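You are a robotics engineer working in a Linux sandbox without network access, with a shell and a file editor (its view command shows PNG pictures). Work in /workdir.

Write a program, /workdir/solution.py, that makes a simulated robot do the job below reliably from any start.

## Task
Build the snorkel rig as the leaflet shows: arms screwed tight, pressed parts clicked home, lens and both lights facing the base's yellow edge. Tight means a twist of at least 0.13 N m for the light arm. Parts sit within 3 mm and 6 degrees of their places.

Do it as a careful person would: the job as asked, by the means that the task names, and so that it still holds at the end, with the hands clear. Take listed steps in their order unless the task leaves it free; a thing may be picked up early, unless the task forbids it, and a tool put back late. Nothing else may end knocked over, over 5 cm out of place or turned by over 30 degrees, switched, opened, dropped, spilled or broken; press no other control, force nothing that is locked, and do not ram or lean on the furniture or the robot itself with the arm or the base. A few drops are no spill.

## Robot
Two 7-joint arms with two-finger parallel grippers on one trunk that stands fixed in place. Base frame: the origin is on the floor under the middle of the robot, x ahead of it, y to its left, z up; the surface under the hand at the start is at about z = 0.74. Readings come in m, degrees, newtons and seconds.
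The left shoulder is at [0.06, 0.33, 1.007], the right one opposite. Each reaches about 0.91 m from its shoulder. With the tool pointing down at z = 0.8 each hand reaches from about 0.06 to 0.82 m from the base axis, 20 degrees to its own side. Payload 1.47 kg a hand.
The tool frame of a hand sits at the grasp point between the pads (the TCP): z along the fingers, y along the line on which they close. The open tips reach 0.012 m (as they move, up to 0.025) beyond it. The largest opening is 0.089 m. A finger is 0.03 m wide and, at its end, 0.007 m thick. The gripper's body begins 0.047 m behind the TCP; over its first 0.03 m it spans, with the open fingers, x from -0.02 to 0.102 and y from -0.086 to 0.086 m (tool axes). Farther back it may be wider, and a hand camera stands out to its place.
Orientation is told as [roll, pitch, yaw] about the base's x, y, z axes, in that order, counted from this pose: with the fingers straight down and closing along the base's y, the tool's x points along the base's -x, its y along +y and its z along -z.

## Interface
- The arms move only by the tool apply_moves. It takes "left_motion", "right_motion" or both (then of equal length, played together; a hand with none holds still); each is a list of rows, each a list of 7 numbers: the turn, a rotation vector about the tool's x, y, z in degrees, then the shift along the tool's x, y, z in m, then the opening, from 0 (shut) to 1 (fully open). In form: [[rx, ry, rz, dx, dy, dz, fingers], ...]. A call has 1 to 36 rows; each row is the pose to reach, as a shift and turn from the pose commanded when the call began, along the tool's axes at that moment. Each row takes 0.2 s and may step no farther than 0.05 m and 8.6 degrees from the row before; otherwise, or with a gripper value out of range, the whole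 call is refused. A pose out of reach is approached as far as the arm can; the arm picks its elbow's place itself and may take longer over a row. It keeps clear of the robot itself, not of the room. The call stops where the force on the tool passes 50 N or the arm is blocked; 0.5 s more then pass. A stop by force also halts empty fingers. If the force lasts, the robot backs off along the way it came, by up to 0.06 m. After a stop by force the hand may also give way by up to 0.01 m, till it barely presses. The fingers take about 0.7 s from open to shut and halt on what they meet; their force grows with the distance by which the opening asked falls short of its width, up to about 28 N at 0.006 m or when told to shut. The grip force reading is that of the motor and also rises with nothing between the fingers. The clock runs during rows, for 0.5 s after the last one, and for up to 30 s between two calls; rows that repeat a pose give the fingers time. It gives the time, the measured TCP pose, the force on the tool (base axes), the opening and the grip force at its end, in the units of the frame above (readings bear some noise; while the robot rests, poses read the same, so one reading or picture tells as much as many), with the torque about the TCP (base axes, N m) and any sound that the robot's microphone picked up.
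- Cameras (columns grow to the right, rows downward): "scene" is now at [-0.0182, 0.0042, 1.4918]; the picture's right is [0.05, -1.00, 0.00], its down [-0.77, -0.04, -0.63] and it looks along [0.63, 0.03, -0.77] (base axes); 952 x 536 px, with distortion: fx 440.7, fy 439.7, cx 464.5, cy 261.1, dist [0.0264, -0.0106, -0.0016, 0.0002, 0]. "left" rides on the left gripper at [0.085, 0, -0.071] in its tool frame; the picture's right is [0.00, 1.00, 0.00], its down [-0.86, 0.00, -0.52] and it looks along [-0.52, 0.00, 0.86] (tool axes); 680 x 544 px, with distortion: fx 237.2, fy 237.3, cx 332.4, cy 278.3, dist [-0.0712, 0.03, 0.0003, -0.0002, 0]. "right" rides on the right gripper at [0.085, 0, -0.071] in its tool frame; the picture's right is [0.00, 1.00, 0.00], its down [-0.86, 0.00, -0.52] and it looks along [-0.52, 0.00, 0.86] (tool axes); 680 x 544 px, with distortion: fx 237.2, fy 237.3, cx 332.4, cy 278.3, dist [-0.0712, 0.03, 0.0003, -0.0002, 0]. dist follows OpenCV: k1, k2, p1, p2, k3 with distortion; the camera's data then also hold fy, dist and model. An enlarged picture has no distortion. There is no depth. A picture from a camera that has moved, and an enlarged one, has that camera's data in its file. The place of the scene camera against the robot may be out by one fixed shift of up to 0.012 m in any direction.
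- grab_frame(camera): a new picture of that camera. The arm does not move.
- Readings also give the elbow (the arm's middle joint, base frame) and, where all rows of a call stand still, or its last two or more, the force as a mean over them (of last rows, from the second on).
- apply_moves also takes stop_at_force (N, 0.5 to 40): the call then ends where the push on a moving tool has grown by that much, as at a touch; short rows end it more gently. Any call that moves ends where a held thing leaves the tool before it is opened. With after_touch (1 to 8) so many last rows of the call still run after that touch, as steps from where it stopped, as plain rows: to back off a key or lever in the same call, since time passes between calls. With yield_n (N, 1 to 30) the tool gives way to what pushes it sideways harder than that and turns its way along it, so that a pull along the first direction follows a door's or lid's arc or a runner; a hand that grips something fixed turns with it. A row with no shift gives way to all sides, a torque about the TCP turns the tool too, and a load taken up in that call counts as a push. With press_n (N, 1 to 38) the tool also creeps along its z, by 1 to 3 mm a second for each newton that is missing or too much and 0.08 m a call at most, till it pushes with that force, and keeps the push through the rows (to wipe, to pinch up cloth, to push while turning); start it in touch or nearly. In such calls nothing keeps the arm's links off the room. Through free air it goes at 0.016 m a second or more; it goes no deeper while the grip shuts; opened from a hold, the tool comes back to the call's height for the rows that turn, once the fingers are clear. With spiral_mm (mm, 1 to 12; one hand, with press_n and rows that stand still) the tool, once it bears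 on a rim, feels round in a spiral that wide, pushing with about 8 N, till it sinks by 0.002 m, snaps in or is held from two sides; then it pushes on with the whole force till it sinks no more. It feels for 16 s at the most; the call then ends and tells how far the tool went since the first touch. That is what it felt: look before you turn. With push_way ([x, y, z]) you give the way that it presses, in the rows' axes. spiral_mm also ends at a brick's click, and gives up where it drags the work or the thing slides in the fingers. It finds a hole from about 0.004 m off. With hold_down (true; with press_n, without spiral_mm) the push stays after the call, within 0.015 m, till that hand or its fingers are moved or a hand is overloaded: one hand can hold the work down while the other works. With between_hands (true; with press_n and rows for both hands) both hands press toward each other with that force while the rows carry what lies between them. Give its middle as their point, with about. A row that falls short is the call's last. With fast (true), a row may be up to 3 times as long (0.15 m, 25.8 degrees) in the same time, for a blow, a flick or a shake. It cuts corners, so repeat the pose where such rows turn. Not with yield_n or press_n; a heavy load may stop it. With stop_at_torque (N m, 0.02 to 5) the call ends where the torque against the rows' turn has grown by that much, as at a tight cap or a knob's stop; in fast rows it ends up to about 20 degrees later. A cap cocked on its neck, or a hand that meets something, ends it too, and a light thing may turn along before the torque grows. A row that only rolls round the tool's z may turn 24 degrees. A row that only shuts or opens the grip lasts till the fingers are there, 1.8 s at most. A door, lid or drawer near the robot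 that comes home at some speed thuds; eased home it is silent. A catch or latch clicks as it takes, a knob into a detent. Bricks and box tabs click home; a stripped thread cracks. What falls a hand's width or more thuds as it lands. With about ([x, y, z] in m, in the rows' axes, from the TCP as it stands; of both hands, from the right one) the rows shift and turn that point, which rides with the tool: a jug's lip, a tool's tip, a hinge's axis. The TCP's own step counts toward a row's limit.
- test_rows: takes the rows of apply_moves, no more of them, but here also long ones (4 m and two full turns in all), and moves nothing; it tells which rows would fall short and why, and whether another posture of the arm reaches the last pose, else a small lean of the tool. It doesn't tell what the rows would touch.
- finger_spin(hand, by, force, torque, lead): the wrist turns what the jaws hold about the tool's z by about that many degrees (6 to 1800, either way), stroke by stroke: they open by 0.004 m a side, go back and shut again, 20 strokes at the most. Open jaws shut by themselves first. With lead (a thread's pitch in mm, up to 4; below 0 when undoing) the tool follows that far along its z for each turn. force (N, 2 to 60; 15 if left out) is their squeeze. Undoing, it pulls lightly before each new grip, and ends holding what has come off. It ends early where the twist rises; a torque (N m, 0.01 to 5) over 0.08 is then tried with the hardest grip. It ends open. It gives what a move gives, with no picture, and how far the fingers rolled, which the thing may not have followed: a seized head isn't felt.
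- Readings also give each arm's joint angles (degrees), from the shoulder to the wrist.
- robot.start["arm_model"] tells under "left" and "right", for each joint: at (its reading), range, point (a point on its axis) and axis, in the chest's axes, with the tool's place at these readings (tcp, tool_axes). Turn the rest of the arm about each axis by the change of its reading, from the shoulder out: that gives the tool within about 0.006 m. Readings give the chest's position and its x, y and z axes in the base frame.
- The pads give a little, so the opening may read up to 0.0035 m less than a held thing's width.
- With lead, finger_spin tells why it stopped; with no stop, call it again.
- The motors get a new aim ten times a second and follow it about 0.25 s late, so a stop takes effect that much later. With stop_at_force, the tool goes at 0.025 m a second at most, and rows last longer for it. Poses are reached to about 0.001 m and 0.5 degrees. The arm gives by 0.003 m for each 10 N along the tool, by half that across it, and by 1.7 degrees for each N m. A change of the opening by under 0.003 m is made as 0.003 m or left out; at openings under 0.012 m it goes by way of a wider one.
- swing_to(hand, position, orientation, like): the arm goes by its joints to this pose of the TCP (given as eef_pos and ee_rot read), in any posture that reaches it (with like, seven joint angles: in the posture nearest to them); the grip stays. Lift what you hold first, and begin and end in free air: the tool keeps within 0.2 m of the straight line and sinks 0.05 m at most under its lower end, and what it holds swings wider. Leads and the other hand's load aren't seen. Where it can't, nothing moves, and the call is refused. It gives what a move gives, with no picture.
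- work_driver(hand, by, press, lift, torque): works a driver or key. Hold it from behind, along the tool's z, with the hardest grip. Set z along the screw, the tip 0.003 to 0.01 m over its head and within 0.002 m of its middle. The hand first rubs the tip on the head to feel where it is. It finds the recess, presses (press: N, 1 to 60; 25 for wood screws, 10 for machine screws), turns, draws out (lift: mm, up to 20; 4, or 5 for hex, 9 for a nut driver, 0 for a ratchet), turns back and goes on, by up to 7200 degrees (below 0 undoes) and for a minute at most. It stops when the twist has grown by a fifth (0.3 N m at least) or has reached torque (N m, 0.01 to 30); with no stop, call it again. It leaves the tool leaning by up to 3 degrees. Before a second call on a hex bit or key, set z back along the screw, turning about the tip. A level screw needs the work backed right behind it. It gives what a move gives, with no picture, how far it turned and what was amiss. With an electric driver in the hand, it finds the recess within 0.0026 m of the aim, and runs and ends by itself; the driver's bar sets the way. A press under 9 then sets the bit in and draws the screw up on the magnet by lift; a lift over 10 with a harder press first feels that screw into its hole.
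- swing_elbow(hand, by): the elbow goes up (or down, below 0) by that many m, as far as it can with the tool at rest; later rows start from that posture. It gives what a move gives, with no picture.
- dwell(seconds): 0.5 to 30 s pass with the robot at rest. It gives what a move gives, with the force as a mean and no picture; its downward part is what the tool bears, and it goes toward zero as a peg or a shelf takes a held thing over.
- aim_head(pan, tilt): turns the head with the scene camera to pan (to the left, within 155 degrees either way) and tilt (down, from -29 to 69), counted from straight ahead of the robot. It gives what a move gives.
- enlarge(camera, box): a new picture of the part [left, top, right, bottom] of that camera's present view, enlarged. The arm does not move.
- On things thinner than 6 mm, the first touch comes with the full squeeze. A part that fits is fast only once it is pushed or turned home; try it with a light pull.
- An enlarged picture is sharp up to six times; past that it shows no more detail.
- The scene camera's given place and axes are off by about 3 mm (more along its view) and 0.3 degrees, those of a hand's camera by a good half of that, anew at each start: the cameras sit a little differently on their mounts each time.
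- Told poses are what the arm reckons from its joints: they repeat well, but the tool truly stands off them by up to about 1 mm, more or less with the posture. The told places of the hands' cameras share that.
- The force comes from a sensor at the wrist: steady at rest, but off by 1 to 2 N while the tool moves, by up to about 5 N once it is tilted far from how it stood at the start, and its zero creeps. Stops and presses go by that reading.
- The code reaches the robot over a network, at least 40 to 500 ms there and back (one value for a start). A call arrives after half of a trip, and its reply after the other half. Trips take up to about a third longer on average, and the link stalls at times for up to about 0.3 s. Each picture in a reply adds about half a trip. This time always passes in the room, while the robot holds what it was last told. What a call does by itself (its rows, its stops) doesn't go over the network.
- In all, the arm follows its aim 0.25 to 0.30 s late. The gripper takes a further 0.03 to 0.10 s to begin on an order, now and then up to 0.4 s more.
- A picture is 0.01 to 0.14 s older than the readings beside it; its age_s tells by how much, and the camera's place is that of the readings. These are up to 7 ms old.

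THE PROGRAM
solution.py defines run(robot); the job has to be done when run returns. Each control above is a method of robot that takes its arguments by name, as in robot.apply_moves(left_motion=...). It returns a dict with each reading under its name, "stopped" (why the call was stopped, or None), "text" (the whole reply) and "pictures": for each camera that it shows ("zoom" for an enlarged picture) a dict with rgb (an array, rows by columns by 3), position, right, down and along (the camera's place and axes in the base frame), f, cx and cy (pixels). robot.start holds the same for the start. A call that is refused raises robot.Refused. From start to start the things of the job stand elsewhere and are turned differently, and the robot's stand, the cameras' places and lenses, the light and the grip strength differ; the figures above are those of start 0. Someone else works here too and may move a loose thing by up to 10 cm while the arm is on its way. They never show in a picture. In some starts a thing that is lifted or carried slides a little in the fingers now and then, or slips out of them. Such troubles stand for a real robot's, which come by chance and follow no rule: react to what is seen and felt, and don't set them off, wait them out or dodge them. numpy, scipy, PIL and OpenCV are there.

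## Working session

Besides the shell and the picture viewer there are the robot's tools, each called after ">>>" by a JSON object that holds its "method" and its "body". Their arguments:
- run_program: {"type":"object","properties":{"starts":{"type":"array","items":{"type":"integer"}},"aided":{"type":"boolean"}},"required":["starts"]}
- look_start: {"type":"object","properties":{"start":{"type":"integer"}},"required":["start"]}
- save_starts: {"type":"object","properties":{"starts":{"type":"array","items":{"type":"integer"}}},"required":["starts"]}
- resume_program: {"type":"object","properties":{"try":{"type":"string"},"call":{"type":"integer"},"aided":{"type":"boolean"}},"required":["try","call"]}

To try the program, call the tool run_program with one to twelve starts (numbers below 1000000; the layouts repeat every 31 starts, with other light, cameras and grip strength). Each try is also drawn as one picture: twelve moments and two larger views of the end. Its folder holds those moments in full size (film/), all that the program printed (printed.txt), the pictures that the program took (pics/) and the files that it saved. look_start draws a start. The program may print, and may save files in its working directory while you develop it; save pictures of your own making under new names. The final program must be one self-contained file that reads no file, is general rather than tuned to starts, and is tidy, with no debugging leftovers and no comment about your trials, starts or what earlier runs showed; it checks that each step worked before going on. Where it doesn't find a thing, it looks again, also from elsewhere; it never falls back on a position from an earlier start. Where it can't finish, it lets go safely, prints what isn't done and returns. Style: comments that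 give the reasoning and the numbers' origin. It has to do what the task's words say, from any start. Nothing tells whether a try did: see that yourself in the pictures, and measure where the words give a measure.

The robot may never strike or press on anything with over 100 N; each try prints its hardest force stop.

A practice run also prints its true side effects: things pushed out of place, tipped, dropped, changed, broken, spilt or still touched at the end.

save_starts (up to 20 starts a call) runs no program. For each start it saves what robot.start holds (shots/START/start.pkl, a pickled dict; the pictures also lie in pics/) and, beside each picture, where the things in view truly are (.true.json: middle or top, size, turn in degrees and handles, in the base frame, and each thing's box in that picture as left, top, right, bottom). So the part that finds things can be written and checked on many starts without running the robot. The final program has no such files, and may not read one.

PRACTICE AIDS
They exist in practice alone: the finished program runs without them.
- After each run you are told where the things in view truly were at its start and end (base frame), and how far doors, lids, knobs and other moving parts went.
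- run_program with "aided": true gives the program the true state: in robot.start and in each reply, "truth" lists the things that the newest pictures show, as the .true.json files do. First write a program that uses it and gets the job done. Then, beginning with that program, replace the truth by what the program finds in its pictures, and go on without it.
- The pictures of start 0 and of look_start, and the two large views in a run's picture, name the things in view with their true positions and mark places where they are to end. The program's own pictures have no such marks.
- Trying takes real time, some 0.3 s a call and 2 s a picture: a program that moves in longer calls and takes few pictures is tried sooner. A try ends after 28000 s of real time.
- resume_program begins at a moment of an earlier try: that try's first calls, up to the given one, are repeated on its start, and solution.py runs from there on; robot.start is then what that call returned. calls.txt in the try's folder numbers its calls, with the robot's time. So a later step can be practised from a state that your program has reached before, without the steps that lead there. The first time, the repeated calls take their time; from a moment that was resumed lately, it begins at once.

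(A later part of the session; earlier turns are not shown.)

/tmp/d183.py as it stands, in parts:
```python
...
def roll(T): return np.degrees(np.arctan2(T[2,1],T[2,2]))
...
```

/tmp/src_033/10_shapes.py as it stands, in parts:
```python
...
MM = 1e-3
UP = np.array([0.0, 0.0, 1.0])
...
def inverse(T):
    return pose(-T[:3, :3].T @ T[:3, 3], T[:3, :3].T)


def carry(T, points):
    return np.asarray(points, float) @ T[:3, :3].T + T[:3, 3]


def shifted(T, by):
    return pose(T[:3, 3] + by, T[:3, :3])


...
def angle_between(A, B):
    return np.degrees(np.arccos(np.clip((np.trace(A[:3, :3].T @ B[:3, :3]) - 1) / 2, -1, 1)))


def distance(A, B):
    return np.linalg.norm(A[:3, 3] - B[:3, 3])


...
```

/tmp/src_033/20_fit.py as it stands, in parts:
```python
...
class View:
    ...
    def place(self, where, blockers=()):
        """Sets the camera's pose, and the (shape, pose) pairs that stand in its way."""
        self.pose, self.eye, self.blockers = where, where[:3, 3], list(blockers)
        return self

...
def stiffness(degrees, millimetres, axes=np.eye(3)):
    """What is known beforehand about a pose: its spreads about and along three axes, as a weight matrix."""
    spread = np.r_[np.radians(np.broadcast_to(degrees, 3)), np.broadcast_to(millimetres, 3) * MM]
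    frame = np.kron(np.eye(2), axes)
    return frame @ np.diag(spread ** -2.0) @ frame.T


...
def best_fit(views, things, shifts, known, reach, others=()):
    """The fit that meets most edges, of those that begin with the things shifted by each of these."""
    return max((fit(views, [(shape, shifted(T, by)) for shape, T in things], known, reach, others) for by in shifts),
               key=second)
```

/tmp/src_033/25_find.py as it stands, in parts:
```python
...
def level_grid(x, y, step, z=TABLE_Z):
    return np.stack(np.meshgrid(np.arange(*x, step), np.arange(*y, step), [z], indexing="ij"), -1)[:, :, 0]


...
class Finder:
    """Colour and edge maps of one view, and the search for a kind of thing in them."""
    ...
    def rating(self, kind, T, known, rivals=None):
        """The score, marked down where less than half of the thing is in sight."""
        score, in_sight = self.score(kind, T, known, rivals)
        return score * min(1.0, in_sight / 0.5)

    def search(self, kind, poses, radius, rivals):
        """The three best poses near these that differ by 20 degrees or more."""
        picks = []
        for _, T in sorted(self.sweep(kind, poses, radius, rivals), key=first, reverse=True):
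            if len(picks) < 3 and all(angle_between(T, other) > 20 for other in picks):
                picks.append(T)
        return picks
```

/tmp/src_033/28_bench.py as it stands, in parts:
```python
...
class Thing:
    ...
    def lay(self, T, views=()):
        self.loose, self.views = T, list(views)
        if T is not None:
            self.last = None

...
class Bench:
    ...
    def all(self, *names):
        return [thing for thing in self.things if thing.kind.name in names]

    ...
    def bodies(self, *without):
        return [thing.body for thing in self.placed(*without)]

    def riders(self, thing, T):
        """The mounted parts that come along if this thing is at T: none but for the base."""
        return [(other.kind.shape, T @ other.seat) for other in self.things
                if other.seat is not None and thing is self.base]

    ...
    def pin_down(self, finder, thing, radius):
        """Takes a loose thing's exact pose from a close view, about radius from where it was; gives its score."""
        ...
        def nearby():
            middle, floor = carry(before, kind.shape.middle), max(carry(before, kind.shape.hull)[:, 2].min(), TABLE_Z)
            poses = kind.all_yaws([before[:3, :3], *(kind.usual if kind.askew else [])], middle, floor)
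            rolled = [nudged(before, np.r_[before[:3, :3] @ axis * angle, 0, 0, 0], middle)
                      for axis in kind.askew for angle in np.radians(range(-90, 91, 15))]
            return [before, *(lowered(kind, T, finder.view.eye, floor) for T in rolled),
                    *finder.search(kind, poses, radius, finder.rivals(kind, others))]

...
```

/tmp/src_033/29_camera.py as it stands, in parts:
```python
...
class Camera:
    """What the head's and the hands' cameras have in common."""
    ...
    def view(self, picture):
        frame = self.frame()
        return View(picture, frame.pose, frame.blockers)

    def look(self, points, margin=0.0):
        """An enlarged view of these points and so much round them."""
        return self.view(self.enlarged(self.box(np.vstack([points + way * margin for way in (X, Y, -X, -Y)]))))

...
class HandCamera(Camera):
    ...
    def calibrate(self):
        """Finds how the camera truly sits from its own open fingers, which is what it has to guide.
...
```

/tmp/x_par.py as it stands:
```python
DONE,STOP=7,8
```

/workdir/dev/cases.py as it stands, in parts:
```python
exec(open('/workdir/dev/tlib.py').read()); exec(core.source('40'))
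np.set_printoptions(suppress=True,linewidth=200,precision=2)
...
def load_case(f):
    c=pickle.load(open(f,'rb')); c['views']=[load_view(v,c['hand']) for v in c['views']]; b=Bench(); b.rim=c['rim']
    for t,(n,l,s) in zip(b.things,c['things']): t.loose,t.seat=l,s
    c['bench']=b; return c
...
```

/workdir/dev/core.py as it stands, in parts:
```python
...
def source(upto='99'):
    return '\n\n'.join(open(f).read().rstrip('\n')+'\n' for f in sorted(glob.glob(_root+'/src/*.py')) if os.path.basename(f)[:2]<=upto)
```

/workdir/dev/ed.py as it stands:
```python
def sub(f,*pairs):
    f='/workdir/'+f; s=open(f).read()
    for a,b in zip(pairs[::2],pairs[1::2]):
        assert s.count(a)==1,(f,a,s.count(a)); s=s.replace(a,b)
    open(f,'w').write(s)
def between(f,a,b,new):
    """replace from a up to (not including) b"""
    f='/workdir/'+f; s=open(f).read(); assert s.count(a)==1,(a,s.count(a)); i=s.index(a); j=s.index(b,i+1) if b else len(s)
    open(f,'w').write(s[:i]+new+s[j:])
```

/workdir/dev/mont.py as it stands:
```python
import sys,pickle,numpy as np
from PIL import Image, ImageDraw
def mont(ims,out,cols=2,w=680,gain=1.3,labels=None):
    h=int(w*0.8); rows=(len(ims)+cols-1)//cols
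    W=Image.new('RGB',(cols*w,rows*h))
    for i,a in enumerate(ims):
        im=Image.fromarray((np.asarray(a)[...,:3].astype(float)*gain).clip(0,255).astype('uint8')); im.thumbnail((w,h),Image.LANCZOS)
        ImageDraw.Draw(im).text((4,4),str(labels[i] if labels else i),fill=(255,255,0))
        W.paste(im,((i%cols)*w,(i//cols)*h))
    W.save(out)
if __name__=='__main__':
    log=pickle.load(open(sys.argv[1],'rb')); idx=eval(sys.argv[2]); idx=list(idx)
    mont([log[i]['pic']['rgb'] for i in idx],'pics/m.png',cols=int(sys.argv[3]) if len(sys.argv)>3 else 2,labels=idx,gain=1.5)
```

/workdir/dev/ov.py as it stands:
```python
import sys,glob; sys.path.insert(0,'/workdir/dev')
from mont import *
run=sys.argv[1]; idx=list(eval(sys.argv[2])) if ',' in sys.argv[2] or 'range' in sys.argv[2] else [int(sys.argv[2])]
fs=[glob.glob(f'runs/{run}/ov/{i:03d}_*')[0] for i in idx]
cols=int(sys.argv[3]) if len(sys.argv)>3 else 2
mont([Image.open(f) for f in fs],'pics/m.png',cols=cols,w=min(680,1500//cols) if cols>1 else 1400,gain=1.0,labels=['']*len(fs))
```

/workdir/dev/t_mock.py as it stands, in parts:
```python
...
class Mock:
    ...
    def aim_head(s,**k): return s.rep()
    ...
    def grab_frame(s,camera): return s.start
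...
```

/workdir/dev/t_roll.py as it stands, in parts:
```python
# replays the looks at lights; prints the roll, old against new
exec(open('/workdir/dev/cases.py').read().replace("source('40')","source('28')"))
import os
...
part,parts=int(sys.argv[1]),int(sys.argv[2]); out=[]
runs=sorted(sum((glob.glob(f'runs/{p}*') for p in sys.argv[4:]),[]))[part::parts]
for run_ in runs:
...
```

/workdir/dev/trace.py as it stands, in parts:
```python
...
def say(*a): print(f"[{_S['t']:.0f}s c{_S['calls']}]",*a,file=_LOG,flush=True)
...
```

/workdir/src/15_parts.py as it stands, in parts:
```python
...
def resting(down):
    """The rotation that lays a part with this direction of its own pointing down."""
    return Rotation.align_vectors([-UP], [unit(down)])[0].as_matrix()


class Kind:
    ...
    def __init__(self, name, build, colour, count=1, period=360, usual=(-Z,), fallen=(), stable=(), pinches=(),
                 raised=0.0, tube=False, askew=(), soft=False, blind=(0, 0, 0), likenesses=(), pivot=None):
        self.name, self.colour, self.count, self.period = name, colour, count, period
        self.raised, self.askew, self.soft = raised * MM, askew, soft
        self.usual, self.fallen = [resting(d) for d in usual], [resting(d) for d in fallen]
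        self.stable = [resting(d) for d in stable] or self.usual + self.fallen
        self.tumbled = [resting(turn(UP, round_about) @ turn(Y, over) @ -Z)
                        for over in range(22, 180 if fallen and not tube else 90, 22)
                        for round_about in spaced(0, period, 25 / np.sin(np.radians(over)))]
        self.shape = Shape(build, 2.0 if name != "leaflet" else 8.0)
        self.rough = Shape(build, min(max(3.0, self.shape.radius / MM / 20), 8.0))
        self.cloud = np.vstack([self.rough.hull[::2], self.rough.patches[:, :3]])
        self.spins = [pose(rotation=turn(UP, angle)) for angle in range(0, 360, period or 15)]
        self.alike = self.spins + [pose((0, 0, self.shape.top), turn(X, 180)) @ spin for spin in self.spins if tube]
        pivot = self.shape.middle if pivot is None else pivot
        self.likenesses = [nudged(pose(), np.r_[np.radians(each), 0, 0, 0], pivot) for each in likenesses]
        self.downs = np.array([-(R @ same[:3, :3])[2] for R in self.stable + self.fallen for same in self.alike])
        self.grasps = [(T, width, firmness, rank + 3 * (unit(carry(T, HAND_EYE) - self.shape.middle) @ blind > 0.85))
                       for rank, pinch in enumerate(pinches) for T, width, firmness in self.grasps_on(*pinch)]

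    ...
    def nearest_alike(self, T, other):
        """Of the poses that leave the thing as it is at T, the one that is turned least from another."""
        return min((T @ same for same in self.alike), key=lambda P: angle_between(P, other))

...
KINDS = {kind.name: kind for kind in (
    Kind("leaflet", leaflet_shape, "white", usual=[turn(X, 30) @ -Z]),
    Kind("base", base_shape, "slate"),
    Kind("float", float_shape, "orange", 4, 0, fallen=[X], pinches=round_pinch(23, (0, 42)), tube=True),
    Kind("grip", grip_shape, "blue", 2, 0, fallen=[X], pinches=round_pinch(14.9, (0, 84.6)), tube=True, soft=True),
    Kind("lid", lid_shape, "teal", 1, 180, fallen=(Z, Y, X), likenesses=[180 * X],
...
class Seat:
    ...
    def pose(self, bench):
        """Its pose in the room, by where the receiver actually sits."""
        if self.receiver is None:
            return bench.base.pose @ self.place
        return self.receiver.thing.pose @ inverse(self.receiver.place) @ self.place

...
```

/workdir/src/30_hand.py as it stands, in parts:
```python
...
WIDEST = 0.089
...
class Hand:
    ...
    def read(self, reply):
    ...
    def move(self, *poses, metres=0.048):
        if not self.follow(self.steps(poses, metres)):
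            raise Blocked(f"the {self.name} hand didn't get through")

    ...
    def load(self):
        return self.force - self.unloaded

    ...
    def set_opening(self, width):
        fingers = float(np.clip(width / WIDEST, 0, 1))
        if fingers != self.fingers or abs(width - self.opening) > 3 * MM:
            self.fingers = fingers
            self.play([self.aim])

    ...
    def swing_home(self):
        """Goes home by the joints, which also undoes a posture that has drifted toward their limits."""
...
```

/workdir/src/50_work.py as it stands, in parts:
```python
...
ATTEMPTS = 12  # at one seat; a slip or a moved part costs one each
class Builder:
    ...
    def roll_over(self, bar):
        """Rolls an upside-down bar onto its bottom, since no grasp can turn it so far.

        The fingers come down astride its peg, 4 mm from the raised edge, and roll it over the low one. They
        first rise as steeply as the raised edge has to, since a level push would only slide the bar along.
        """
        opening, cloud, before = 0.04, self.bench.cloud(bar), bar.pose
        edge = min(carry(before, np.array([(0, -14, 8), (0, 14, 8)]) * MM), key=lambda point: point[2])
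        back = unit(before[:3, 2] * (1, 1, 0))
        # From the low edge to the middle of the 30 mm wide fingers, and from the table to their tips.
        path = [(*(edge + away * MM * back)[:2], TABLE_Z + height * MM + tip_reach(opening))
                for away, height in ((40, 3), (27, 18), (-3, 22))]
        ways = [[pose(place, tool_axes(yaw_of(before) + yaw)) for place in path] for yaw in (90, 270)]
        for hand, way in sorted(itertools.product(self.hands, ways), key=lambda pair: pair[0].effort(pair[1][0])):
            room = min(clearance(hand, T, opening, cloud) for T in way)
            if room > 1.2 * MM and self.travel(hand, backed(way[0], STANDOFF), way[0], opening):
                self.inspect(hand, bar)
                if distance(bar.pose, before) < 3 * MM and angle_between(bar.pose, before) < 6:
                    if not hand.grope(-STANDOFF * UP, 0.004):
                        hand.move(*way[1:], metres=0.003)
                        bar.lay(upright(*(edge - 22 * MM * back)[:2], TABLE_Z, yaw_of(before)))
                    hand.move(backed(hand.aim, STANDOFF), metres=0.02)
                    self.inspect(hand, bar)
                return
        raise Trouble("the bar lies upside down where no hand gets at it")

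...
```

>>> {"method": "resume_program", "body": {"try": "033_start183", "call": 241}}

```text
start 183: the program ran to its end; ended at 6148 s after 1122 calls; force stops 0; side effects: none; picture: runs/035_start183/film.png
truly, at the start (base frame, m): rig base middle [0.391, 0.034, 0.797], turned -167.0 degrees; white dive camera middle [0.642, -0.219, 0.766], turned -30.0 degrees; anti-fog cartridge middle [0.509, -0.5, 0.766], turned -78.0 degrees; dive filter middle [0.604, -0.424, 0.78], turned -91.0 degrees; bridge bar middle [0.426, -0.197, 0.748], turned -116.0 degrees; blue grip middle [0.557, -0.093, 0.782], turned 5.0 degrees; orange float middle [0.753, 0.316, 0.761], turned 77.0 degrees; orange float middle [0.391, 0.18, 0.761], turned 39.0 degrees; blue grip middle [0.692, 0.393, 0.782], turned -143.0 degrees; orange float middle [0.548, -0.185, 0.761], turned 54.0 degrees; orange float middle [0.744, -0.565, 0.761], turned 149.0 degrees; dive housing middle [0.695, -0.329, 0.761], turned -102.0 degrees; housing lid middle [0.31, -0.37, 0.753], turned 8.0 degrees; bubble level middle [0.5, -0.403, 0.748], turned 28.0 degrees; light arm middle [0.648, 0.295, 0.809], turned -94.0 degrees; dive light middle [0.564, 0.297, 0.767], turned -4.0 degrees
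truly, at the end (base frame, m): rig base middle [0.392, 0.032, 0.797], turned -168.0 degrees; white dive camera middle [0.4, 0.032, 0.781], turned -168.0 degrees; anti-fog cartridge middle [0.36, 0.024, 0.781], turned 12.0 degrees; dive filter middle [0.394, 0.058, 0.788], turned 12.0 degrees; bridge bar middle [0.339, 0.13, 0.749], turned -161.0 degrees; blue grip middle [0.49, 0.051, 0.793], turned 17.0 degrees; orange float middle [0.753, 0.316, 0.761], turned 77.0 degrees; orange float middle [0.382, 0.205, 0.761], turned 34.0 degrees; blue grip middle [0.294, 0.01, 0.793], turned 169.0 degrees; orange float middle [0.548, -0.185, 0.761], turned 54.0 degrees; orange float middle [0.744, -0.565, 0.761], turned 149.0 degrees; dive housing middle [0.391, 0.037, 0.772], turned -168.0 degrees; housing lid middle [0.392, 0.031, 0.8], turned 12.0 degrees; bubble level middle [0.5, -0.403, 0.748], turned 28.0 degrees; light arm middle [0.648, 0.295, 0.809], turned -94.0 degrees; dive light middle [0.564, 0.297, 0.767], turned -4.0 degrees
Stopped: the base is nowhere to be seen. Not mounted: bar
```

```bash
cd /workdir; export OMP_NUM_THREADS=1; grep -c "" runs/035_start183/log.txt; head -12 runs/035_start183/log.txt | cut -c1-200; sed -n '/    def overview/,/    def examine/p' src/50_work.py; cat > dev/x_resume.py <<'EOF'
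# dev only: takes up a resumed try from the bench of a saved case, with the first DONE seats filled; ends after seat STOP
_seats0=leaflet_seats; _SE=[]; ATTEMPTS=4
def leaflet_seats():
    _SE[:]=_seats0(); return _SE[DONE:STOP]
def _set_up(s):
    b=s.bench
    for h in s.hands:
        h.fingers=.5; h.set_opening(WIDEST); h.camera.calibrate(); h.move(shifted(h.aim,UP*max(0.0,1.05-h.aim[2,3]))); h.swing_home()
    s.robot.aim_head(pan=0,tilt=52)
    s.head=Camera(s.robot,"scene",s.robot.grab_frame(camera="scene")["pictures"]["scene"])
    b.rim=np.array(RIM)
    for t,(l,st) in zip(b.things,THINGS): t.loose,t.seat=[None if x is None else np.array(x) for x in (l,st)]
    for seat in _SE[:DONE]: seat.thing=min((t for t in b.all(seat.kind.name) if t.seat is not None),key=lambda t:distance(t.seat,seat.place))
    base=b.base; view=s.head.look(carry(base.pose,base.kind.rough.hull),0.03)
    shifts=level_grid(*[(-24*MM,25*MM)]*2,6*MM,0).reshape(-1,3)
    T,met=best_fit([view],[base.body,*b.riders(base,base.pose)],shifts,stiffness(0.2,8),5*MM,[]); say('head',met)
    s.head.whole.place(base.pose@inverse(T)@view.pose)
Builder.set_up=_set_up
class _Resumed:
    def __init__(s,r):
        s._r=r; s.n=0; s.t0=_tm.time(); s.start=dict(r.start); s.start['pictures']={c:r.grab_frame(camera=c)['pictures'][c] for c in('left','right','scene')}
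    def __getattr__(s,k):
        s.n+=1
        if s.n>MOST_CALLS or _tm.time()-s.t0>MOST_SECONDS: say('CAP'); raise SystemExit
        return getattr(s._r,k)
_run1=run
def run(robot):
    try: _run1(_Resumed(robot))
    except SystemExit: print('capped')
EOF
cat > dev/mkr <<'EOF'
#!/bin/bash
# mkr CASE DONE STOP [extras after the tracer]
cd /workdir; python3 - "$@" <<'PY'
import sys,pickle
c=pickle.load(open(sys.argv[1],'rb')); L=lambda x:None if x is None else x.tolist()
open('/tmp/x_par.py','w').write(f"DONE,STOP={sys.argv[2]},{sys.argv[3]}; MOST_CALLS,MOST_SECONDS=250,420\nRIM={c['rim'].tolist()}\nTHINGS={[(L(l),L(s)) for n,l,s in c['things']]}\n")
PY
shift 3; python3 dev/mkexp.py 99 /tmp/x_par.py dev/trace.py dev/x_resume.py "$@" && python3 dev/names.py
EOF
dev/mkr runs/033_start183/cases/056_survey.pkl 7 8; sed -n 1,68p src/29_camera.py
```

```text
684
[433s c4] mount left d[-0.8 -0.1 -0.5]r[-0.  0.  0.] 0.74
[438s c6] swing l [-125   66  135  117  -44  113   52] [-142   52  136  119  -34  101   40] 1s 
[438s c8] mount right d[-0.  -2.1 -0.5]r[-0.   0.  -0.1] 0.7
[444s c10] swing r [-109   78  140  115  -52  127   64] [-142   51  136  119  -34  101   40] 2s 
[445s c16] SEEK far 50s base:0.00 lid:0.59 cartridge:0.00 filter:0.62 camera:0.56 housing:0.00 #1
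[445s c16] strays [(657, [422.0, 77.0, 774.0]), (253, [296.0, -16.0, 772.0]), (68, [496.0, 24.0, 754.0]), (31, [354.0, -8.0, 750.0])]
[445s c16] HUNT base
[479s c18] go l [382  80 870]y175l[0 0] 34s 
[479s c19] SEEK near 12s base:0.00 #2
[494s c21] go l [293  24 870]y94l[0 0] 16s 
[494s c22] SEEK near 22s base:0.00 #3
[518s c24] go l [286  31 870]y94l[0 0] 24s 
    def overview(self, fine):
        """The table from the head, with both hands out of the way: in one picture, or finer in four."""
        self.park()
        self.head.whole.blockers = [hand.upper_arm() for hand in self.hands]
        zone = level_grid((0.2, 1.11), (-0.75, 0.76), 0.1).reshape(-1, 3)
        if self.bench.rim is not None:
            zone = np.vstack([np.c_[self.bench.rim, np.full(4, z)] for z in (TABLE_Z, TABLE_Z + 0.05)])
        view = self.head.panorama(zone) if fine else self.head.look(zone)
        self.last_overview = Finder(view, self.head.table_rgb, np.array([0.6, 0, TABLE_Z]))
        return self.last_overview

    def survey(self):
        """Checks with the head that each thing is still at its place, and seeks those that aren't."""
        bench = self.bench
        sought = bench.review(self.overview(fine=False)) + bench.missing()
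        if sought:
            finder, before = self.overview(fine=True), bench.base.pose
            if bench.base in sought:
                bench.seek(finder, [bench.base], FROM_AFAR)
                # With parts on it the base's two ends look alike, but a shove doesn't turn it right round.
                if angle_between(bench.base.pose, before) > 90:
                    bench.base.lay(bench.base.pose @ upright(0, 0, 0, 180))
            bench.seek(finder, [thing for thing in sought if thing is not bench.base], FROM_AFAR)
        bench.check_heading(self.last_overview.view)
        self.note_strays()

    def note_strays(self):
        """While a part is missing, any odd patch in the last overview may be it, and is kept clear of."""
        bench = self.bench
        bench.strays = self.last_overview.strays(bench.bodies(), bench.rim) if bench.missing() else []

    def examine(self, hand, thing, radius=0.025):
# ----------------------------------------------------------------------------------------------
# The cameras
# ----------------------------------------------------------------------------------------------

class Camera:
    """What the head's and the hands' cameras have in common."""

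    def __init__(self, robot, name, picture):
        self.robot, self.name = robot, name
        self.whole = View(picture)
        self.table_rgb = table_colour(self.whole)

    def frame(self):
        """The camera as it stands now, to tell what it would show."""
        return self.whole

    def box(self, points):
        """The frame-shaped part of the picture that holds these points, for an enlargement of up to 5."""
        frame = self.frame()
        uv = np.clip(frame.project(points), 0, frame.size)
        half = np.clip((np.ptp(uv, axis=0) / frame.size).max(), 0.2, 1) * frame.size / 2
        middle = np.clip((uv.min(0) + uv.max(0)) / 2, half, frame.size - half)
        return np.r_[middle - half, middle + half]

    def enlarged(self, box):
        return self.robot.enlarge(camera=self.name, box=[int(round(b)) for b in box])["pictures"]["zoom"]

    def view(self, picture):
        frame = self.frame()
        return View(picture, frame.pose, frame.blockers)

    def look(self, points, margin=0.0):
        """An enlarged view of these points and so much round them."""
        return self.view(self.enlarged(self.box(np.vstack([points + way * margin for way in (X, Y, -X, -Y)]))))

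    def finder(self, view, centre):
        """The maps of a close view. Their grain of 1.2 mm is about the width of the parts' finest walls."""
        return Finder(view, self.table_rgb, centre, 1.2 * MM)

    def panorama(self, points):
        """One view of these points at a finer grain than a single picture has, joined from four."""
        box = self.box(points).reshape(2, 2)
        cuts, overlap = np.linspace(*box, 3), 0.03 * (box[1] - box[0])
        tiles = [[(cuts[i, 0], cuts[j, 1]) - overlap, (cuts[i + 1, 0], cuts[j + 1, 1]) + overlap]
                 for i in (0, 1) for j in (0, 1)]
        pictures = [self.enlarged(np.clip(tile, 0, self.whole.size).ravel()) for tile in tiles]
        f = np.mean([p["f"] for p in pictures])
        corners = np.array([(np.array(corner) - (p["cx"], p["cy"])) / p["f"]
                            for p in pictures for corner in ((0, 0), p["rgb"].shape[1::-1])]) * f
        centre, size = -corners.min(0), tuple(int(n) for n in np.ptp(corners, axis=0))
        rgb = np.zeros((*size[::-1], 3), np.uint8)
        for p in pictures:
            k = f / p["f"]
            warp = np.array([[k, 0, centre[0] - k * p["cx"]], [0, k, centre[1] - k * p["cy"]]])
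            cv2.warpAffine(np.ascontiguousarray(p["rgb"]), warp, size, rgb, cv2.INTER_LINEAR, cv2.BORDER_TRANSPARENT)
        return self.view(dict(pictures[0], rgb=rgb, f=f, fy=f, cx=centre[0], cy=centre[1]))


class HandCamera(Camera):
    def __init__(self, hand):
        super().__init__(hand.robot, hand.name, hand.robot.start["pictures"][hand.name])
        self.hand = hand
        # By the robot's description it looks inward by 31.15 degrees.
        self.on_tool = pose(HAND_EYE, turn(Y, -31.15) @ np.array([Y, -X, Z]).T)

    def frame(self, tool=None):
        tool = self.hand.aim if tool is None else tool
        return self.whole.place(tool @ self.on_tool, [(finger_shape(round(self.hand.opening / MM)), tool)])
```

>>> {"method": "resume_program", "body": {"try": "033_start183", "call": 241}}

```text
start 183: the program ran to its end; ended at 462 s after 24 calls; force stops 0; side effects: none; picture: runs/036_start183/film.png
truly, at the start (base frame, m): rig base middle [0.391, 0.034, 0.797], turned -167.0 degrees; white dive camera middle [0.642, -0.219, 0.766], turned -30.0 degrees; anti-fog cartridge middle [0.509, -0.5, 0.766], turned -78.0 degrees; dive filter middle [0.604, -0.424, 0.78], turned -91.0 degrees; bridge bar middle [0.426, -0.197, 0.748], turned -116.0 degrees; blue grip middle [0.557, -0.093, 0.782], turned 5.0 degrees; orange float middle [0.753, 0.316, 0.761], turned 77.0 degrees; orange float middle [0.391, 0.18, 0.761], turned 39.0 degrees; blue grip middle [0.692, 0.393, 0.782], turned -143.0 degrees; orange float middle [0.548, -0.185, 0.761], turned 54.0 degrees; orange float middle [0.744, -0.565, 0.761], turned 149.0 degrees; dive housing middle [0.695, -0.329, 0.761], turned -102.0 degrees; housing lid middle [0.31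, -0.37, 0.753], turned 8.0 degrees; bubble level middle [0.5, -0.403, 0.748], turned 28.0 degrees; light arm middle [0.648, 0.295, 0.809], turned -94.0 degrees; dive light middle [0.564, 0.297, 0.767], turned -4.0 degrees
truly, at the end (base frame, m): rig base middle [0.392, 0.032, 0.797], turned -168.0 degrees; white dive camera middle [0.4, 0.032, 0.781], turned -168.0 degrees; anti-fog cartridge middle [0.36, 0.024, 0.781], turned 12.0 degrees; dive filter middle [0.394, 0.058, 0.788], turned 12.0 degrees; bridge bar middle [0.339, 0.13, 0.749], turned -161.0 degrees; blue grip middle [0.49, 0.051, 0.793], turned 17.0 degrees; orange float middle [0.753, 0.316, 0.761], turned 77.0 degrees; orange float middle [0.382, 0.205, 0.761], turned 34.0 degrees; blue grip middle [0.294, 0.01, 0.793], turned 169.0 degrees; orange float middle [0.548, -0.185, 0.761], turned 54.0 degrees; orange float middle [0.744, -0.565, 0.761], turned 149.0 degrees; dive housing middle [0.391, 0.037, 0.772], turned -168.0 degrees; housing lid middle [0.392, 0.031, 0.8], turned 12.0 degrees; bubble level middle [0.5, -0.403, 0.748], turned 28.0 degrees; light arm middle [0.648, 0.295, 0.809], turned -94.0 degrees; dive light middle [0.564, 0.297, 0.767], turned -4.0 degrees
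EXC error("OpenCV(4.12.0) /io/opencv/modules/imgproc/src/geometry.cpp:105: error: (-215:Assertion failed
EXC error("OpenCV(4.12.0) /io/opencv/modules/imgproc/src/geometry.cpp:105: error: (-215:Assertion failed
EXC error("OpenCV(4.12.0) /io/opencv/modules/imgproc/src/geometry.cpp:105: error: (-215:Assertion failed
EXC error("OpenCV(4.12.0) /io/opencv/modules/imgproc/src/geometry.cpp:105: error: (-215:Assertion failed
EXC error("OpenCV(4.12.0) /io/opencv/modules/imgproc/src/geometry.cpp:105: error: (-215:Assertion failed
EXC error("OpenCV(4.12.0) /io/opencv/modules/imgproc/src/geometry.cpp:105: error: (-215:Assertion failed
EXC error("OpenCV(4.12.0) /io/opencv/modules/imgproc/src/geometry.cpp:105: error: (-215:Assertion failed
EXC error("OpenCV(4.12.0) /io/opencv/modules/imgproc/src/geometry.cpp:105: error: (-215:Assertion failed
EXC error("OpenCV(4.12.0) /io/opencv/modules/imgproc/src/geometry.cpp:105: error: (-215:Assertion failed
EXC error("OpenCV(4.12.0) /io/opencv/modules/imgproc/src/geometry.cpp:105: error: (-215:Assertion failed
EXC error("OpenCV(4.12.0) /io/opencv/modules/imgproc/src/geometry.cpp:105: error: (-215:Assertion failed
EXC error("OpenCV(4.12.0) /io/opencv/modules/imgproc/src/geometry.cpp:105: error: (-215:Assertion failed
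Stopped: OpenCV(4.12.0) /io/opencv/modules/imgproc/src/geometry.cpp:105: error: (-215:Assertion failed) total >= 0 && (depth == CV_32S || depth == CV_32F) in function 'pointPolygonTest'
. Not mounted: bar
```

```bash
cd /workdir; W=190 dev/lg 036_start183 | head -60
```

```text
432c3 mount left d[-0.8 0 -0.6]r[0 0 0.1] 0.75
437c5 swing l [-125 66 135 117 -44 113 52] [-142 52 136 119 -34 101 40] 1s 
438c8 mount right d[0 -2.1 -0.5]r[0 0 -0.1] 0.7
444c10 swing r [-109 78 140 115 -52 127 64] [-142 52 136 119 -34 101 40] 2s 
445c13 head 0.7077235334296593
445c13 ===== stage
445c14 trace error ~~~~~^^^^^^^^^^^^^^^^^
 File "solution.py", line 2740, in _a_route
 if holder and s.found and len(L)==1 or s.found and not seat and not holder and not a and _S.get('quiet'): return
 ^^^^^^^
AttributeError: 'Route' object has no attribute 'found'

445c14 EXC e 1811, in __init__
 spots = bench.free_spots(thing)
 File "solution.py", line 1142, in free_spots
 room = np.minimum(cKDTree(taken[:, :2]).query(spots[:, :2])[0], self.inland(spots))
 ~~~~~~~~~~~^^^^^^^
 File "solution.py", line 1099, in inland
 return np.array([cv2.pointPolygonTest(self.rim, (float(p[0]), float(p[1])), True) for p in points])
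 ~~~~~~~~~~~~~~~~~~~~^^^^^^^^^^^^^^^^^^^^^^^^^^^^^^^^^^^^^^^^^^^^
cv2.error: OpenCV(4.12.0) /io/opencv/modules/imgproc/src/geometry.cpp:105: error: (-215:Assertion failed) total >= 0 && (depth == CV_32S || depth == CV_32F) in function 'pointPolygonTest'


445c14 EXC e 1811, in __init__
 spots = bench.free_spots(thing)
 File "solution.py", line 1142, in free_spots
 room = np.minimum(cKDTree(taken[:, :2]).query(spots[:, :2])[0], self.inland(spots))
 ~~~~~~~~~~~^^^^^^^
 File "solution.py", line 1099, in inland
 return np.array([cv2.pointPolygonTest(self.rim, (float(p[0]), float(p[1])), True) for p in points])
 ~~~~~~~~~~~~~~~~~~~~^^^^^^^^^^^^^^^^^^^^^^^^^^^^^^^^^^^^^^^^^^^^
cv2.error: OpenCV(4.12.0) /io/opencv/modules/imgproc/src/geometry.cpp:105: error: (-215:Assertion failed) total >= 0 && (depth == CV_32S || depth == CV_32F) in function 'pointPolygonTest'


445c14 TROUBLE OpenCV(4.12.0) /io/opencv/modules/imgproc/src/geometry.cpp:105: error: (-215:Assertion failed) total >= 0 && (depth == CV_32S || depth == CV_32F) in function 'pointPolygonTest

445c14 ===== stage
445c15 trace error ~~~~~^^^^^^^^^^^^^^^^^
 File "solution.py", line 2740, in _a_route
 if holder and s.found and len(L)==1 or s.found and not seat and not holder and not a and _S.get('quiet'): return
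 ^^^^^^^
AttributeError: 'Route' object has no attribute 'found'

445c15 EXC e 1811, in __init__
 spots = bench.free_spots(thing)
 File "solution.py", line 1142, in free_spots
 room = np.minimum(cKDTree(taken[:, :2]).query(spots[:, :2])[0], self.inland(spots))
 ~~~~~~~~~~~^^^^^^^
 File "solution.py", line 1099, in inland
 return np.array([cv2.pointPolygonTest(self.rim, (float(p[0]), float(p[1])), True) for p in points])
 ~~~~~~~~~~~~~~~~~~~~^^^^^^^^^^^^^^^^^^^^^^^^^^^^^^^^^^^^^^^^^^^^
cv2.error: OpenCV(4.12.0) /io/opencv/modules/imgproc/src/geometry.cpp:105: error: (-215:Assertion failed) total >= 0 && (depth == CV_32S || depth == CV_32F) in function 'pointPolygonTest'


445c15 EXC e 1811, in __init__
 spots = bench.free_spots(thing)
 File "solution.py", line 1142, in free_spots
 room = np.minimum(cKDTree(taken[:, :2]).query(spots[:, :2])[0], self.inland(spots))
 ~~~~~~~~~~~^^^^^^^
 File "solution.py", line 1099, in inland
```

```bash
cd /workdir; python3 - <<'EOF'
exec(open('/workdir/dev/ed.py').read())
sub('dev/x_resume.py',"b.rim=np.array(RIM)","b.rim=np.array(RIM,np.float32)","Builder.set_up=_set_up\n","Builder.set_up=_set_up; Builder.stage=Builder.draw_near=lambda *a:None\n")
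EOF
dev/mkr runs/033_start183/cases/056_survey.pkl 7 8
```

```text
(no output)
```

>>> {"method": "resume_program", "body": {"try": "033_start183", "call": 241}}

```text
start 183: the program ran to its end; ended at 733 s after 111 calls; force stops 0; side effects: none; picture: runs/037_start183/film.png
truly, at the start (base frame, m): rig base middle [0.391, 0.034, 0.797], turned -167.0 degrees; white dive camera middle [0.642, -0.219, 0.766], turned -30.0 degrees; anti-fog cartridge middle [0.509, -0.5, 0.766], turned -78.0 degrees; dive filter middle [0.604, -0.424, 0.78], turned -91.0 degrees; bridge bar middle [0.426, -0.197, 0.748], turned -116.0 degrees; blue grip middle [0.557, -0.093, 0.782], turned 5.0 degrees; orange float middle [0.753, 0.316, 0.761], turned 77.0 degrees; orange float middle [0.391, 0.18, 0.761], turned 39.0 degrees; blue grip middle [0.692, 0.393, 0.782], turned -143.0 degrees; orange float middle [0.548, -0.185, 0.761], turned 54.0 degrees; orange float middle [0.744, -0.565, 0.761], turned 149.0 degrees; dive housing middle [0.695, -0.329, 0.761], turned -102.0 degrees; housing lid middle [0.31, -0.37, 0.753], turned 8.0 degrees; bubble level middle [0.5, -0.403, 0.748], turned 28.0 degrees; light arm middle [0.648, 0.295, 0.809], turned -94.0 degrees; dive light middle [0.564, 0.297, 0.767], turned -4.0 degrees
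truly, at the end (base frame, m): rig base middle [0.392, 0.032, 0.797], turned -168.0 degrees; white dive camera middle [0.4, 0.032, 0.781], turned -168.0 degrees; anti-fog cartridge middle [0.36, 0.024, 0.781], turned 12.0 degrees; dive filter middle [0.394, 0.058, 0.788], turned 12.0 degrees; bridge bar middle [0.392, 0.031, 0.844], turned -168.0 degrees; blue grip middle [0.49, 0.051, 0.793], turned 17.0 degrees; orange float middle [0.753, 0.316, 0.761], turned 77.0 degrees; orange float middle [0.364, 0.258, 0.761], turned 30.0 degrees; blue grip middle [0.294, 0.01, 0.793], turned 169.0 degrees; orange float middle [0.548, -0.185, 0.761], turned 54.0 degrees; orange float middle [0.744, -0.565, 0.761], turned 149.0 degrees; dive housing middle [0.391, 0.037, 0.772], turned -168.0 degrees; housing lid middle [0.392, 0.031, 0.8], turned 12.0 degrees; bubble level middle [0.5, -0.403, 0.748], turned 28.0 degrees; light arm middle [0.648, 0.295, 0.809], turned -94.0 degrees; dive light middle [0.564, 0.297, 0.767], turned -4.0 degrees
The snorkel rig is built.
```

```bash
cd /workdir; W=190 dev/lg 037_start183 | head -50
```

```text
432c3 mount left d[-0.8 0 -0.6]r[0 0 0.1] 0.74
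437c5 swing l [-125 66 135 117 -44 113 52] [-142 52 136 119 -34 101 40] 1s 
438c8 mount right d[0 -2.1 -0.5]r[0 0 -0.1] 0.7
443c10 swing r [-109 78 140 115 -52 127 64] [-142 52 136 119 -34 101 40] 2s 
444c13 head 0.7059565821248439
444c13 ===== bar [0 0 95.5] cpu17
444c14 ROUTE bar 5.6s r18(3.4)d3w10 r20(3.6)d3w10 l0(2.2)d6w28 l0(1.5)d6w28
467c17 go r [314 100 855]y-121l[0 0] 23s 
467c18 inspect bar r [342.7 134 739.9]y19.1l0.0 d[8.4 -2.4 -8.3]r[35.8 13.4 0.1] 0.68 n1 #1
467c18 route bar 0.5s r0(2.3)d6w28 r0(1.5)d6w28
482c21 go r [343 134 827]y-161l[0 0] 15s 
482c22 inspect bar r [339.5 129.7 752.4]y-160.5l43.4 d[-5.2 1.2 10 ]r[-40.5 -15.7 -0.2] 0.81 n2 #2
482c22 ROUTE bar 6.2s r13(3.3)d3w10 r30(4.0)d3w10 l0(2.2)d6w28 l0(1.5)d6w28
499c25 go r [325 164 837]y-71l[-12 -6] 17s 
499c26 inspect bar r [339.8 130 749.4]y19.3l40.1 d[0.5 0 -2.7]r[2.7 2.3 -0.1] 0.81 n3 #3
508c29 inspect bar r d[0.1 0.3 0.2]r[-1.5 -0.6 0 ] 0.69 n3 #4
520c33 TROUBLE the jaws missed the bar
520c33 ===== bar [0 0 95.5] cpu59
526c36 STUDY bar
531c38 go l [306 157 854]y145l[0 0] 4s 
531c39 inspect bar l [337.7 133.5 756.2]y-160.6l138.4 d[1.5 -7.3 -6.2]r[44.3 -126.8 119.6] 0.95 n1 #5
544c44 go r [320 165 852]y-61l[0 0] 13s 
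544c45 inspect bar r [336.9 133.3 755.8]y-160.7l138.5 d[-0.8 -0.2 -0.4]r[0.2 -0.2 -0.1] 0.87 n2 #6
554c49 go l [349 100 827]y109l[0 0] 10s 
554c50 inspect bar l [338.3 133.7 755.7]y-160.8l138.3 d[1.3 0.4 -0.1]r[-0.3 0.2 -0.1] 0.82 n3 #7
573c54 LOW inspect bar l [315.6 164 742.6]y-161.4l40.4 d[-14.1 10.4 0.6]r[-38.3 -13 -0.7] 0.6 n1 #8
573c54 ROUTE bar 5.9s r0(3.4)d3w10 r40(4.3)d3w10 l0(2.2)d6w28 l0(1.5)d6w28
595c58 go r [310 182 835]y-71l[0 0] 22s 
595c59 inspect bar r [317.9 160 749.5]y18.7l42.0 d[2.3 -3.9 6.7]r[-1.5 -0.2 0.2] 0.7 n2 #9
609c62 inspect bar r d[13 -1.9 -6.8]r[170.4 57.8 -1.1] 0.85 n3 #10
616c63 TROUBLE the bar has moved
616c63 ===== bar [0 0 95.5] cpu100
620c69 SEEK far 0s float:0.78 [375.5 221.9 740 ]y0.0l0.1 moved16 #11
620c69 STUDY bar
627c72 go l [295 186 851]y148l[0 0] 6s 
627c73 inspect bar l [326.4 168.5 756.8]y18.8l138.6 d[-1 -0.2 1.4]r[0.8 -0.4 0 ] 0.89 n1 #12
633c75 go l [241 177 852]y28l[0 0] 6s 
633c76 inspect bar l [326 168.6 755.5]y18.9l139.0 d[-0.4 0.1 -1.3]r[0.3 0.6 0.1] 0.78 n2 #13
646c79 go l [337 136 827]y109l[0 0] 12s 
646c80 inspect bar l [326 168.7 754.7]y18.9l139.5 d[0 0.2 -0.9]r[0.4 0.5 0.1] 0.77 n3 #14
665c84 inspect bar l [317.4 193.5 740.4]y18.3l0.1 d[0.2 -1 0.4]r[0 0.1 -0.5] 0.79 n1 #15
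665c84 route bar 0.3s r0(2.3)d6w28 r0(1.5)d6w28
682c88 go r [317 194 827]y-162l[0 0] 17s 
682c89 inspect bar r [317.9 193.9 740 ]y-161.5l0.4 d[0.6 0.4 0 ]r[-0.1 0.3 0.2] 0.72 n2 #16
698c92 LOW inspect bar r d[0 -0.1 -0.7]r[0 -0.3 -0.2] 0.5 n1 #17
716c97 go r [362 50 900]y-168l[0 0] 2s 
716c101 hold bar w28.1 d[-0.1 -0.1 0.9]r[0.1 0.1 0.1] [0.59 0.64] #18
716c101 rig d[1.1 -0.9 0.8]r[0 0 -0.4] met0.70/7 #19
716c101 mouth base d[0 0.2 0.1]r[0 0 0.1] met0.63 #20 #21
725c103 apply r d[-0.4 0.3 0.6] F[-0.2, 0.1, 0.3] Tz0.02 w28.1 FORCE 
```

```bash
cd /workdir; python3 dev/ov.py 037_start183 1,7,8,10,14,15 3; sed -n '/^50 /,/^55 /p' runs/037_start183/calls.txt | head; sed -n 290,297p runs/037_start183/calls.txt
```

```text
50 101.1 s apply_moves
51 101.2 s enlarge
52 102.4 s apply_moves
53 104.2 s apply_moves
54 106.5 s apply_moves
55 107.4 s test_rows
290 548.7 s apply_moves
291 549.9 s apply_moves
292 550.0 s test_rows
293 553.7 s apply_moves
294 553.8 s enlarge
295 566.9 s apply_moves
296 571.3 s apply_moves
297 573.0 s apply_moves
```

View /workdir/pics/m.png

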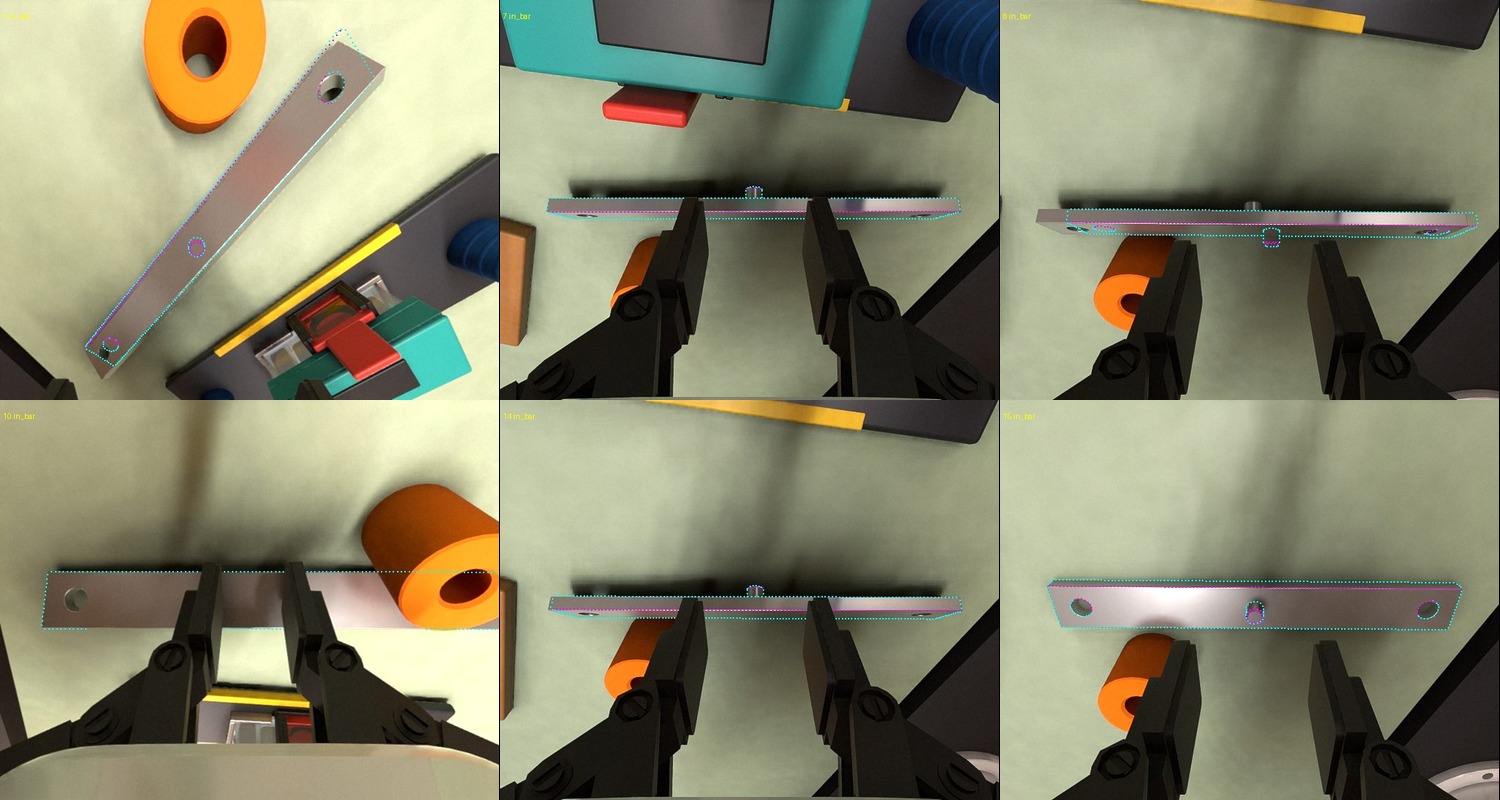

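```bash
cd /workdir; export OMP_NUM_THREADS=1; grep -n 'Kind("light"' -B2 -A5 src/15_parts.py; grep -n "^FROM_" -A3 src/28_bench.py | cut -c1-150; python3 - <<'EOF'
exec(open('/workdir/dev/ed.py').read())
sub('src/50_work.py','''        The fingers come down astride its peg, 4 mm from the raised edge, and roll it over the low one. They
        first rise as steeply as the raised edge has to, since a level push would only slide the bar along.
''','''        The fingers come down astride its peg, 4 mm from the raised edge, and roll it over the low one. Till it
        stands on its side they rise as steeply as that edge has to, since a level push only slides it along.
''','''((40, 3), (27, 18), (-3, 22))''','''((40, 3), (34, 3), (16, 22), (-5, 24))''')
EOF
```

```text
277-    # A light rests on its barrel and its socket, 80 degrees over. Its ribs can hold it at every 22.5 degrees
278-    # beyond that, and on the board's edge its socket hangs lower.
279:    Kind("light", light_shape, "yellow", 2, usual=rolled_by(80, 55, 101, 124, 146, 169),
280-         fallen=(-Z, Y, -Y, *rolled_by(101, 124, 146, 169)), stable=(-Z, Y, -Y, *rolled_by(80)),
281-         askew=[Y], blind=Z, likenesses=[180 * Z, 22 * Y, -22 * Y],
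282-         pinches=[(Y, (-9, 9), (-31, 31), (20, 38)), (X, (-16, 16), (-14, 27), (29, 29)),
283-                  (Z, (0, 0), (-9, 9), (0, 45))]),
284-    Kind("filter", filter_shape, "red", 1, 180, fallen=(Y, X, turn(Y, -12) @ X), raised=6,
13:FROM_AFAR = ((0.7, 1, 5, 0.6), (0.6, 1, 5, 0.6), (0.6, 2, 5, 0.6), (FOUND, 2, 5, 0.6), (FOUND, 1, 5, 1.0))
14:FROM_NEAR = ((0.75, 2, 3, 0.9), (FOUND, 3, 2, 0.9))
15-
16-
17-def lowered(kind, T, eye, floor=TABLE_Z):
```

```bash
cd /workdir; export OMP_NUM_THREADS=1; cat > /tmp/d183d.py <<'EOF'
exec(open('/tmp/d183.py').read().split("if __name__")[0])
k=KINDS['bar']
if sys.argv[1]=='1': k.usual=k.usual+k.fallen[1:]
for run_,n in (('037',1),('037',8),('033',65),('033',81)):
    c=load_case(glob.glob(f'runs/{run_}_start183/cases/{n:03d}_*')[0]); b=c['bench']; t=b.things[c['index']]; v=c['views'][0]; k=t.kind
    t.lay(c['before'],[]); t0=time.time()
    F=Finder(v,c['hand']['rgb'],t.middle,1.2*MM); r=b.pin_down(F,t,.025); o=b.bodies(t)
    print(sys.argv[1],n,'before',round(roll(c['before'])),'old',round(roll(c['T'])),round(F.rating(t.kind,c['T'],o),3),'new',round(roll(t.pose)),round(r,3),t.middle*1e3,'%.1fs'%(time.time()-t0))
EOF
python3 /tmp/d183d.py 0 & python3 /tmp/d183d.py 1; wait; sed -n '/    def sweep/,/    def score/p' src/25_find.py
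```

```text
0 1 before -38 old 0 0.685 new 0 0.685 [342.68 133.98 748.43] 10.6s
0 8 before 0 old 40 0.658 new 40 0.596 [313.82 169.27 749.05] 6.9s
0 65 before -41 old 0 0.601 new 0 0.601 [340.94 132.01 748.45] 10.8s
0 81 before -41 old -37 0.777 new -37 0.777 [336.55 129.58 758.68] 10.7s
1 1 before -38 old 0 0.685 new 138 0.694 [339.51 131.24 748.85] 11.4s
1 8 before 0 old 40 0.658 new -138 0.782 [327.63 162.74 749.39] 6.6s
1 65 before -41 old 0 0.601 new 138 0.626 [338.54 129.36 748.87] 11.2s
1 81 before -41 old -37 0.777 new -37 0.777 [336.55 129.58 758.68] 11.3s
    def sweep(self, kind, poses, radius, rivals):
        """Slides each pose over the table by up to radius; gives (score, pose) of each one's best place."""
        maps = np.where(rivals, np.minimum(self.maps, RIVALLED), self.maps)
        step = max(1.5 * self.pixel, radius / 16)
        shifts = level_grid(*[(-step * (radius // step), radius + 1e-6)] * 2, step, 0).reshape(-1, 3)
        shifts = shifts[np.linalg.norm(shifts, axis=1) <= radius]
        results = []
        for T in poses:
            eye = carry(inverse(T), self.view.eye)
            edge, along, weight, _ = kind.rough.seen_edges(eye)
            skin, colour, facing = kind.rough.seen_skin(eye)
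            points = carry(T, np.vstack([skin, edge]))
            uv = self.place(points)
            tangent = self.place(carry(T, edge + along * MM)) - uv[len(skin):]
            way = np.round(np.arctan2(tangent[:, 0], -tangent[:, 1]) * EDGE_WAYS / np.pi).astype(int) % EDGE_WAYS
            layer = np.r_[colour, len(COLOURS) + way]
            weight = weight * np.linalg.norm(tangent, axis=1)
            share = np.r_[0.45 * facing / facing.sum(), 0.55 * weight / weight.sum()]
            # Over so short a slide each sample's place in the picture moves as good as linearly.
            moves = [(self.place(points + way * 0.01) - uv) / 0.01 for way in (X, Y)]
            u, v = (np.clip(uv[:, i] + shifts[:, :1] * moves[0][:, i] + shifts[:, 1:2] * moves[1][:, i] + 0.5,
                            0, self.size[i] - 1).astype(int) for i in (0, 1))
            score = maps[layer, v, u] @ share
            results.append((score.max(), shifted(T, shifts[score.argmax()])))
        return results

    def colours_at(self, points, colours, rivals=None):
        u, v = np.clip(self.place(points).round().astype(int), 0, self.size - 1).T
        return np.minimum(self.maps[colours, v, u], 1 if rivals is None else np.where(rivals[v, u], RIVALLED, 1))

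    def score(self, kind, T, known, rivals=None):
```

```bash
cd /workdir; export OMP_NUM_THREADS=1; python3 - <<'EOF'
exec(open('/workdir/dev/ed.py').read())
sub('src/15_parts.py','''        self.tumbled = [resting(''','''        self.rolls = [resting(d) for d in np.unique([*usual, *fallen], axis=0) for axis in askew if abs(d @ axis) < 0.1]
        self.tumbled = [resting(''')
sub('src/28_bench.py','''[before[:3, :3], *(kind.usual if kind.askew else [])]''','''[before[:3, :3], *kind.rolls]''')
EOF
cat > dev/t_bar.py <<'EOF'
# replays first looks at bars; prints those whose roll changes
exec(open('/workdir/dev/cases.py').read().replace("source('40')","source('28')"))
def roll(T): return np.degrees(np.arctan2(T[2,1],T[2,2]))
n_=0; t0=time.time()
for run_ in sorted(sum((glob.glob(f'runs/{p}*') for p in sys.argv[1:]),[])):
    if run_.endswith('183'): continue
    log=open(run_+'/log.txt').read().splitlines(); prev=None
    for f_ in sorted(glob.glob(f'{run_}/cases/*_in_bar.pkl'))[:5]:
        n=int(f_.split('/')[-1][:3]); l=next((l for l in log if l.endswith(f'#{n}')),None)
        c=load_case(f_); b=c['bench']; t=b.things[c['index']]; v=c['views'][0]
        if l is None or c['T'] is None: continue
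        cont=prev and ' n1 ' not in l; t.lay(*(prev if cont else (c['before'],[])))
        r=b.pin_down(Finder(v,c['hand']['rgb'],t.middle,1.2*MM),t,.008 if 'l  d[' in l or 'r  d[' in l else .025); prev=(t.pose,t.views); n_+=1
        if angle_between(t.kind.nearest_alike(t.pose,c['T']),c['T'])>4 or distance(t.pose,c['T'])>.004: print(run_[5:],n,'old %.0f new %.0f d%.0f'%(roll(c['T']),roll(t.pose),distance(t.pose,c['T'])*1e3),round(r,2),re.search(r' ([\d.]+ n\d) ',l).group(1),flush=True)
print(n_,'looks %.0fs'%(time.time()-t0))
EOF
dev/mkr runs/033_start183/cases/056_survey.pkl 7 8; python3 -c "
exec(open('/workdir/dev/cases.py').read()); print([(k.name,len(k.rolls)) for k in KINDS.values() if k.rolls])"; (timeout 900 python3 dev/t_bar.py 033 032 031 > /tmp/bar_a.txt 2>&1 &)
```

```text
[('light', 13), ('bar', 5)]
```

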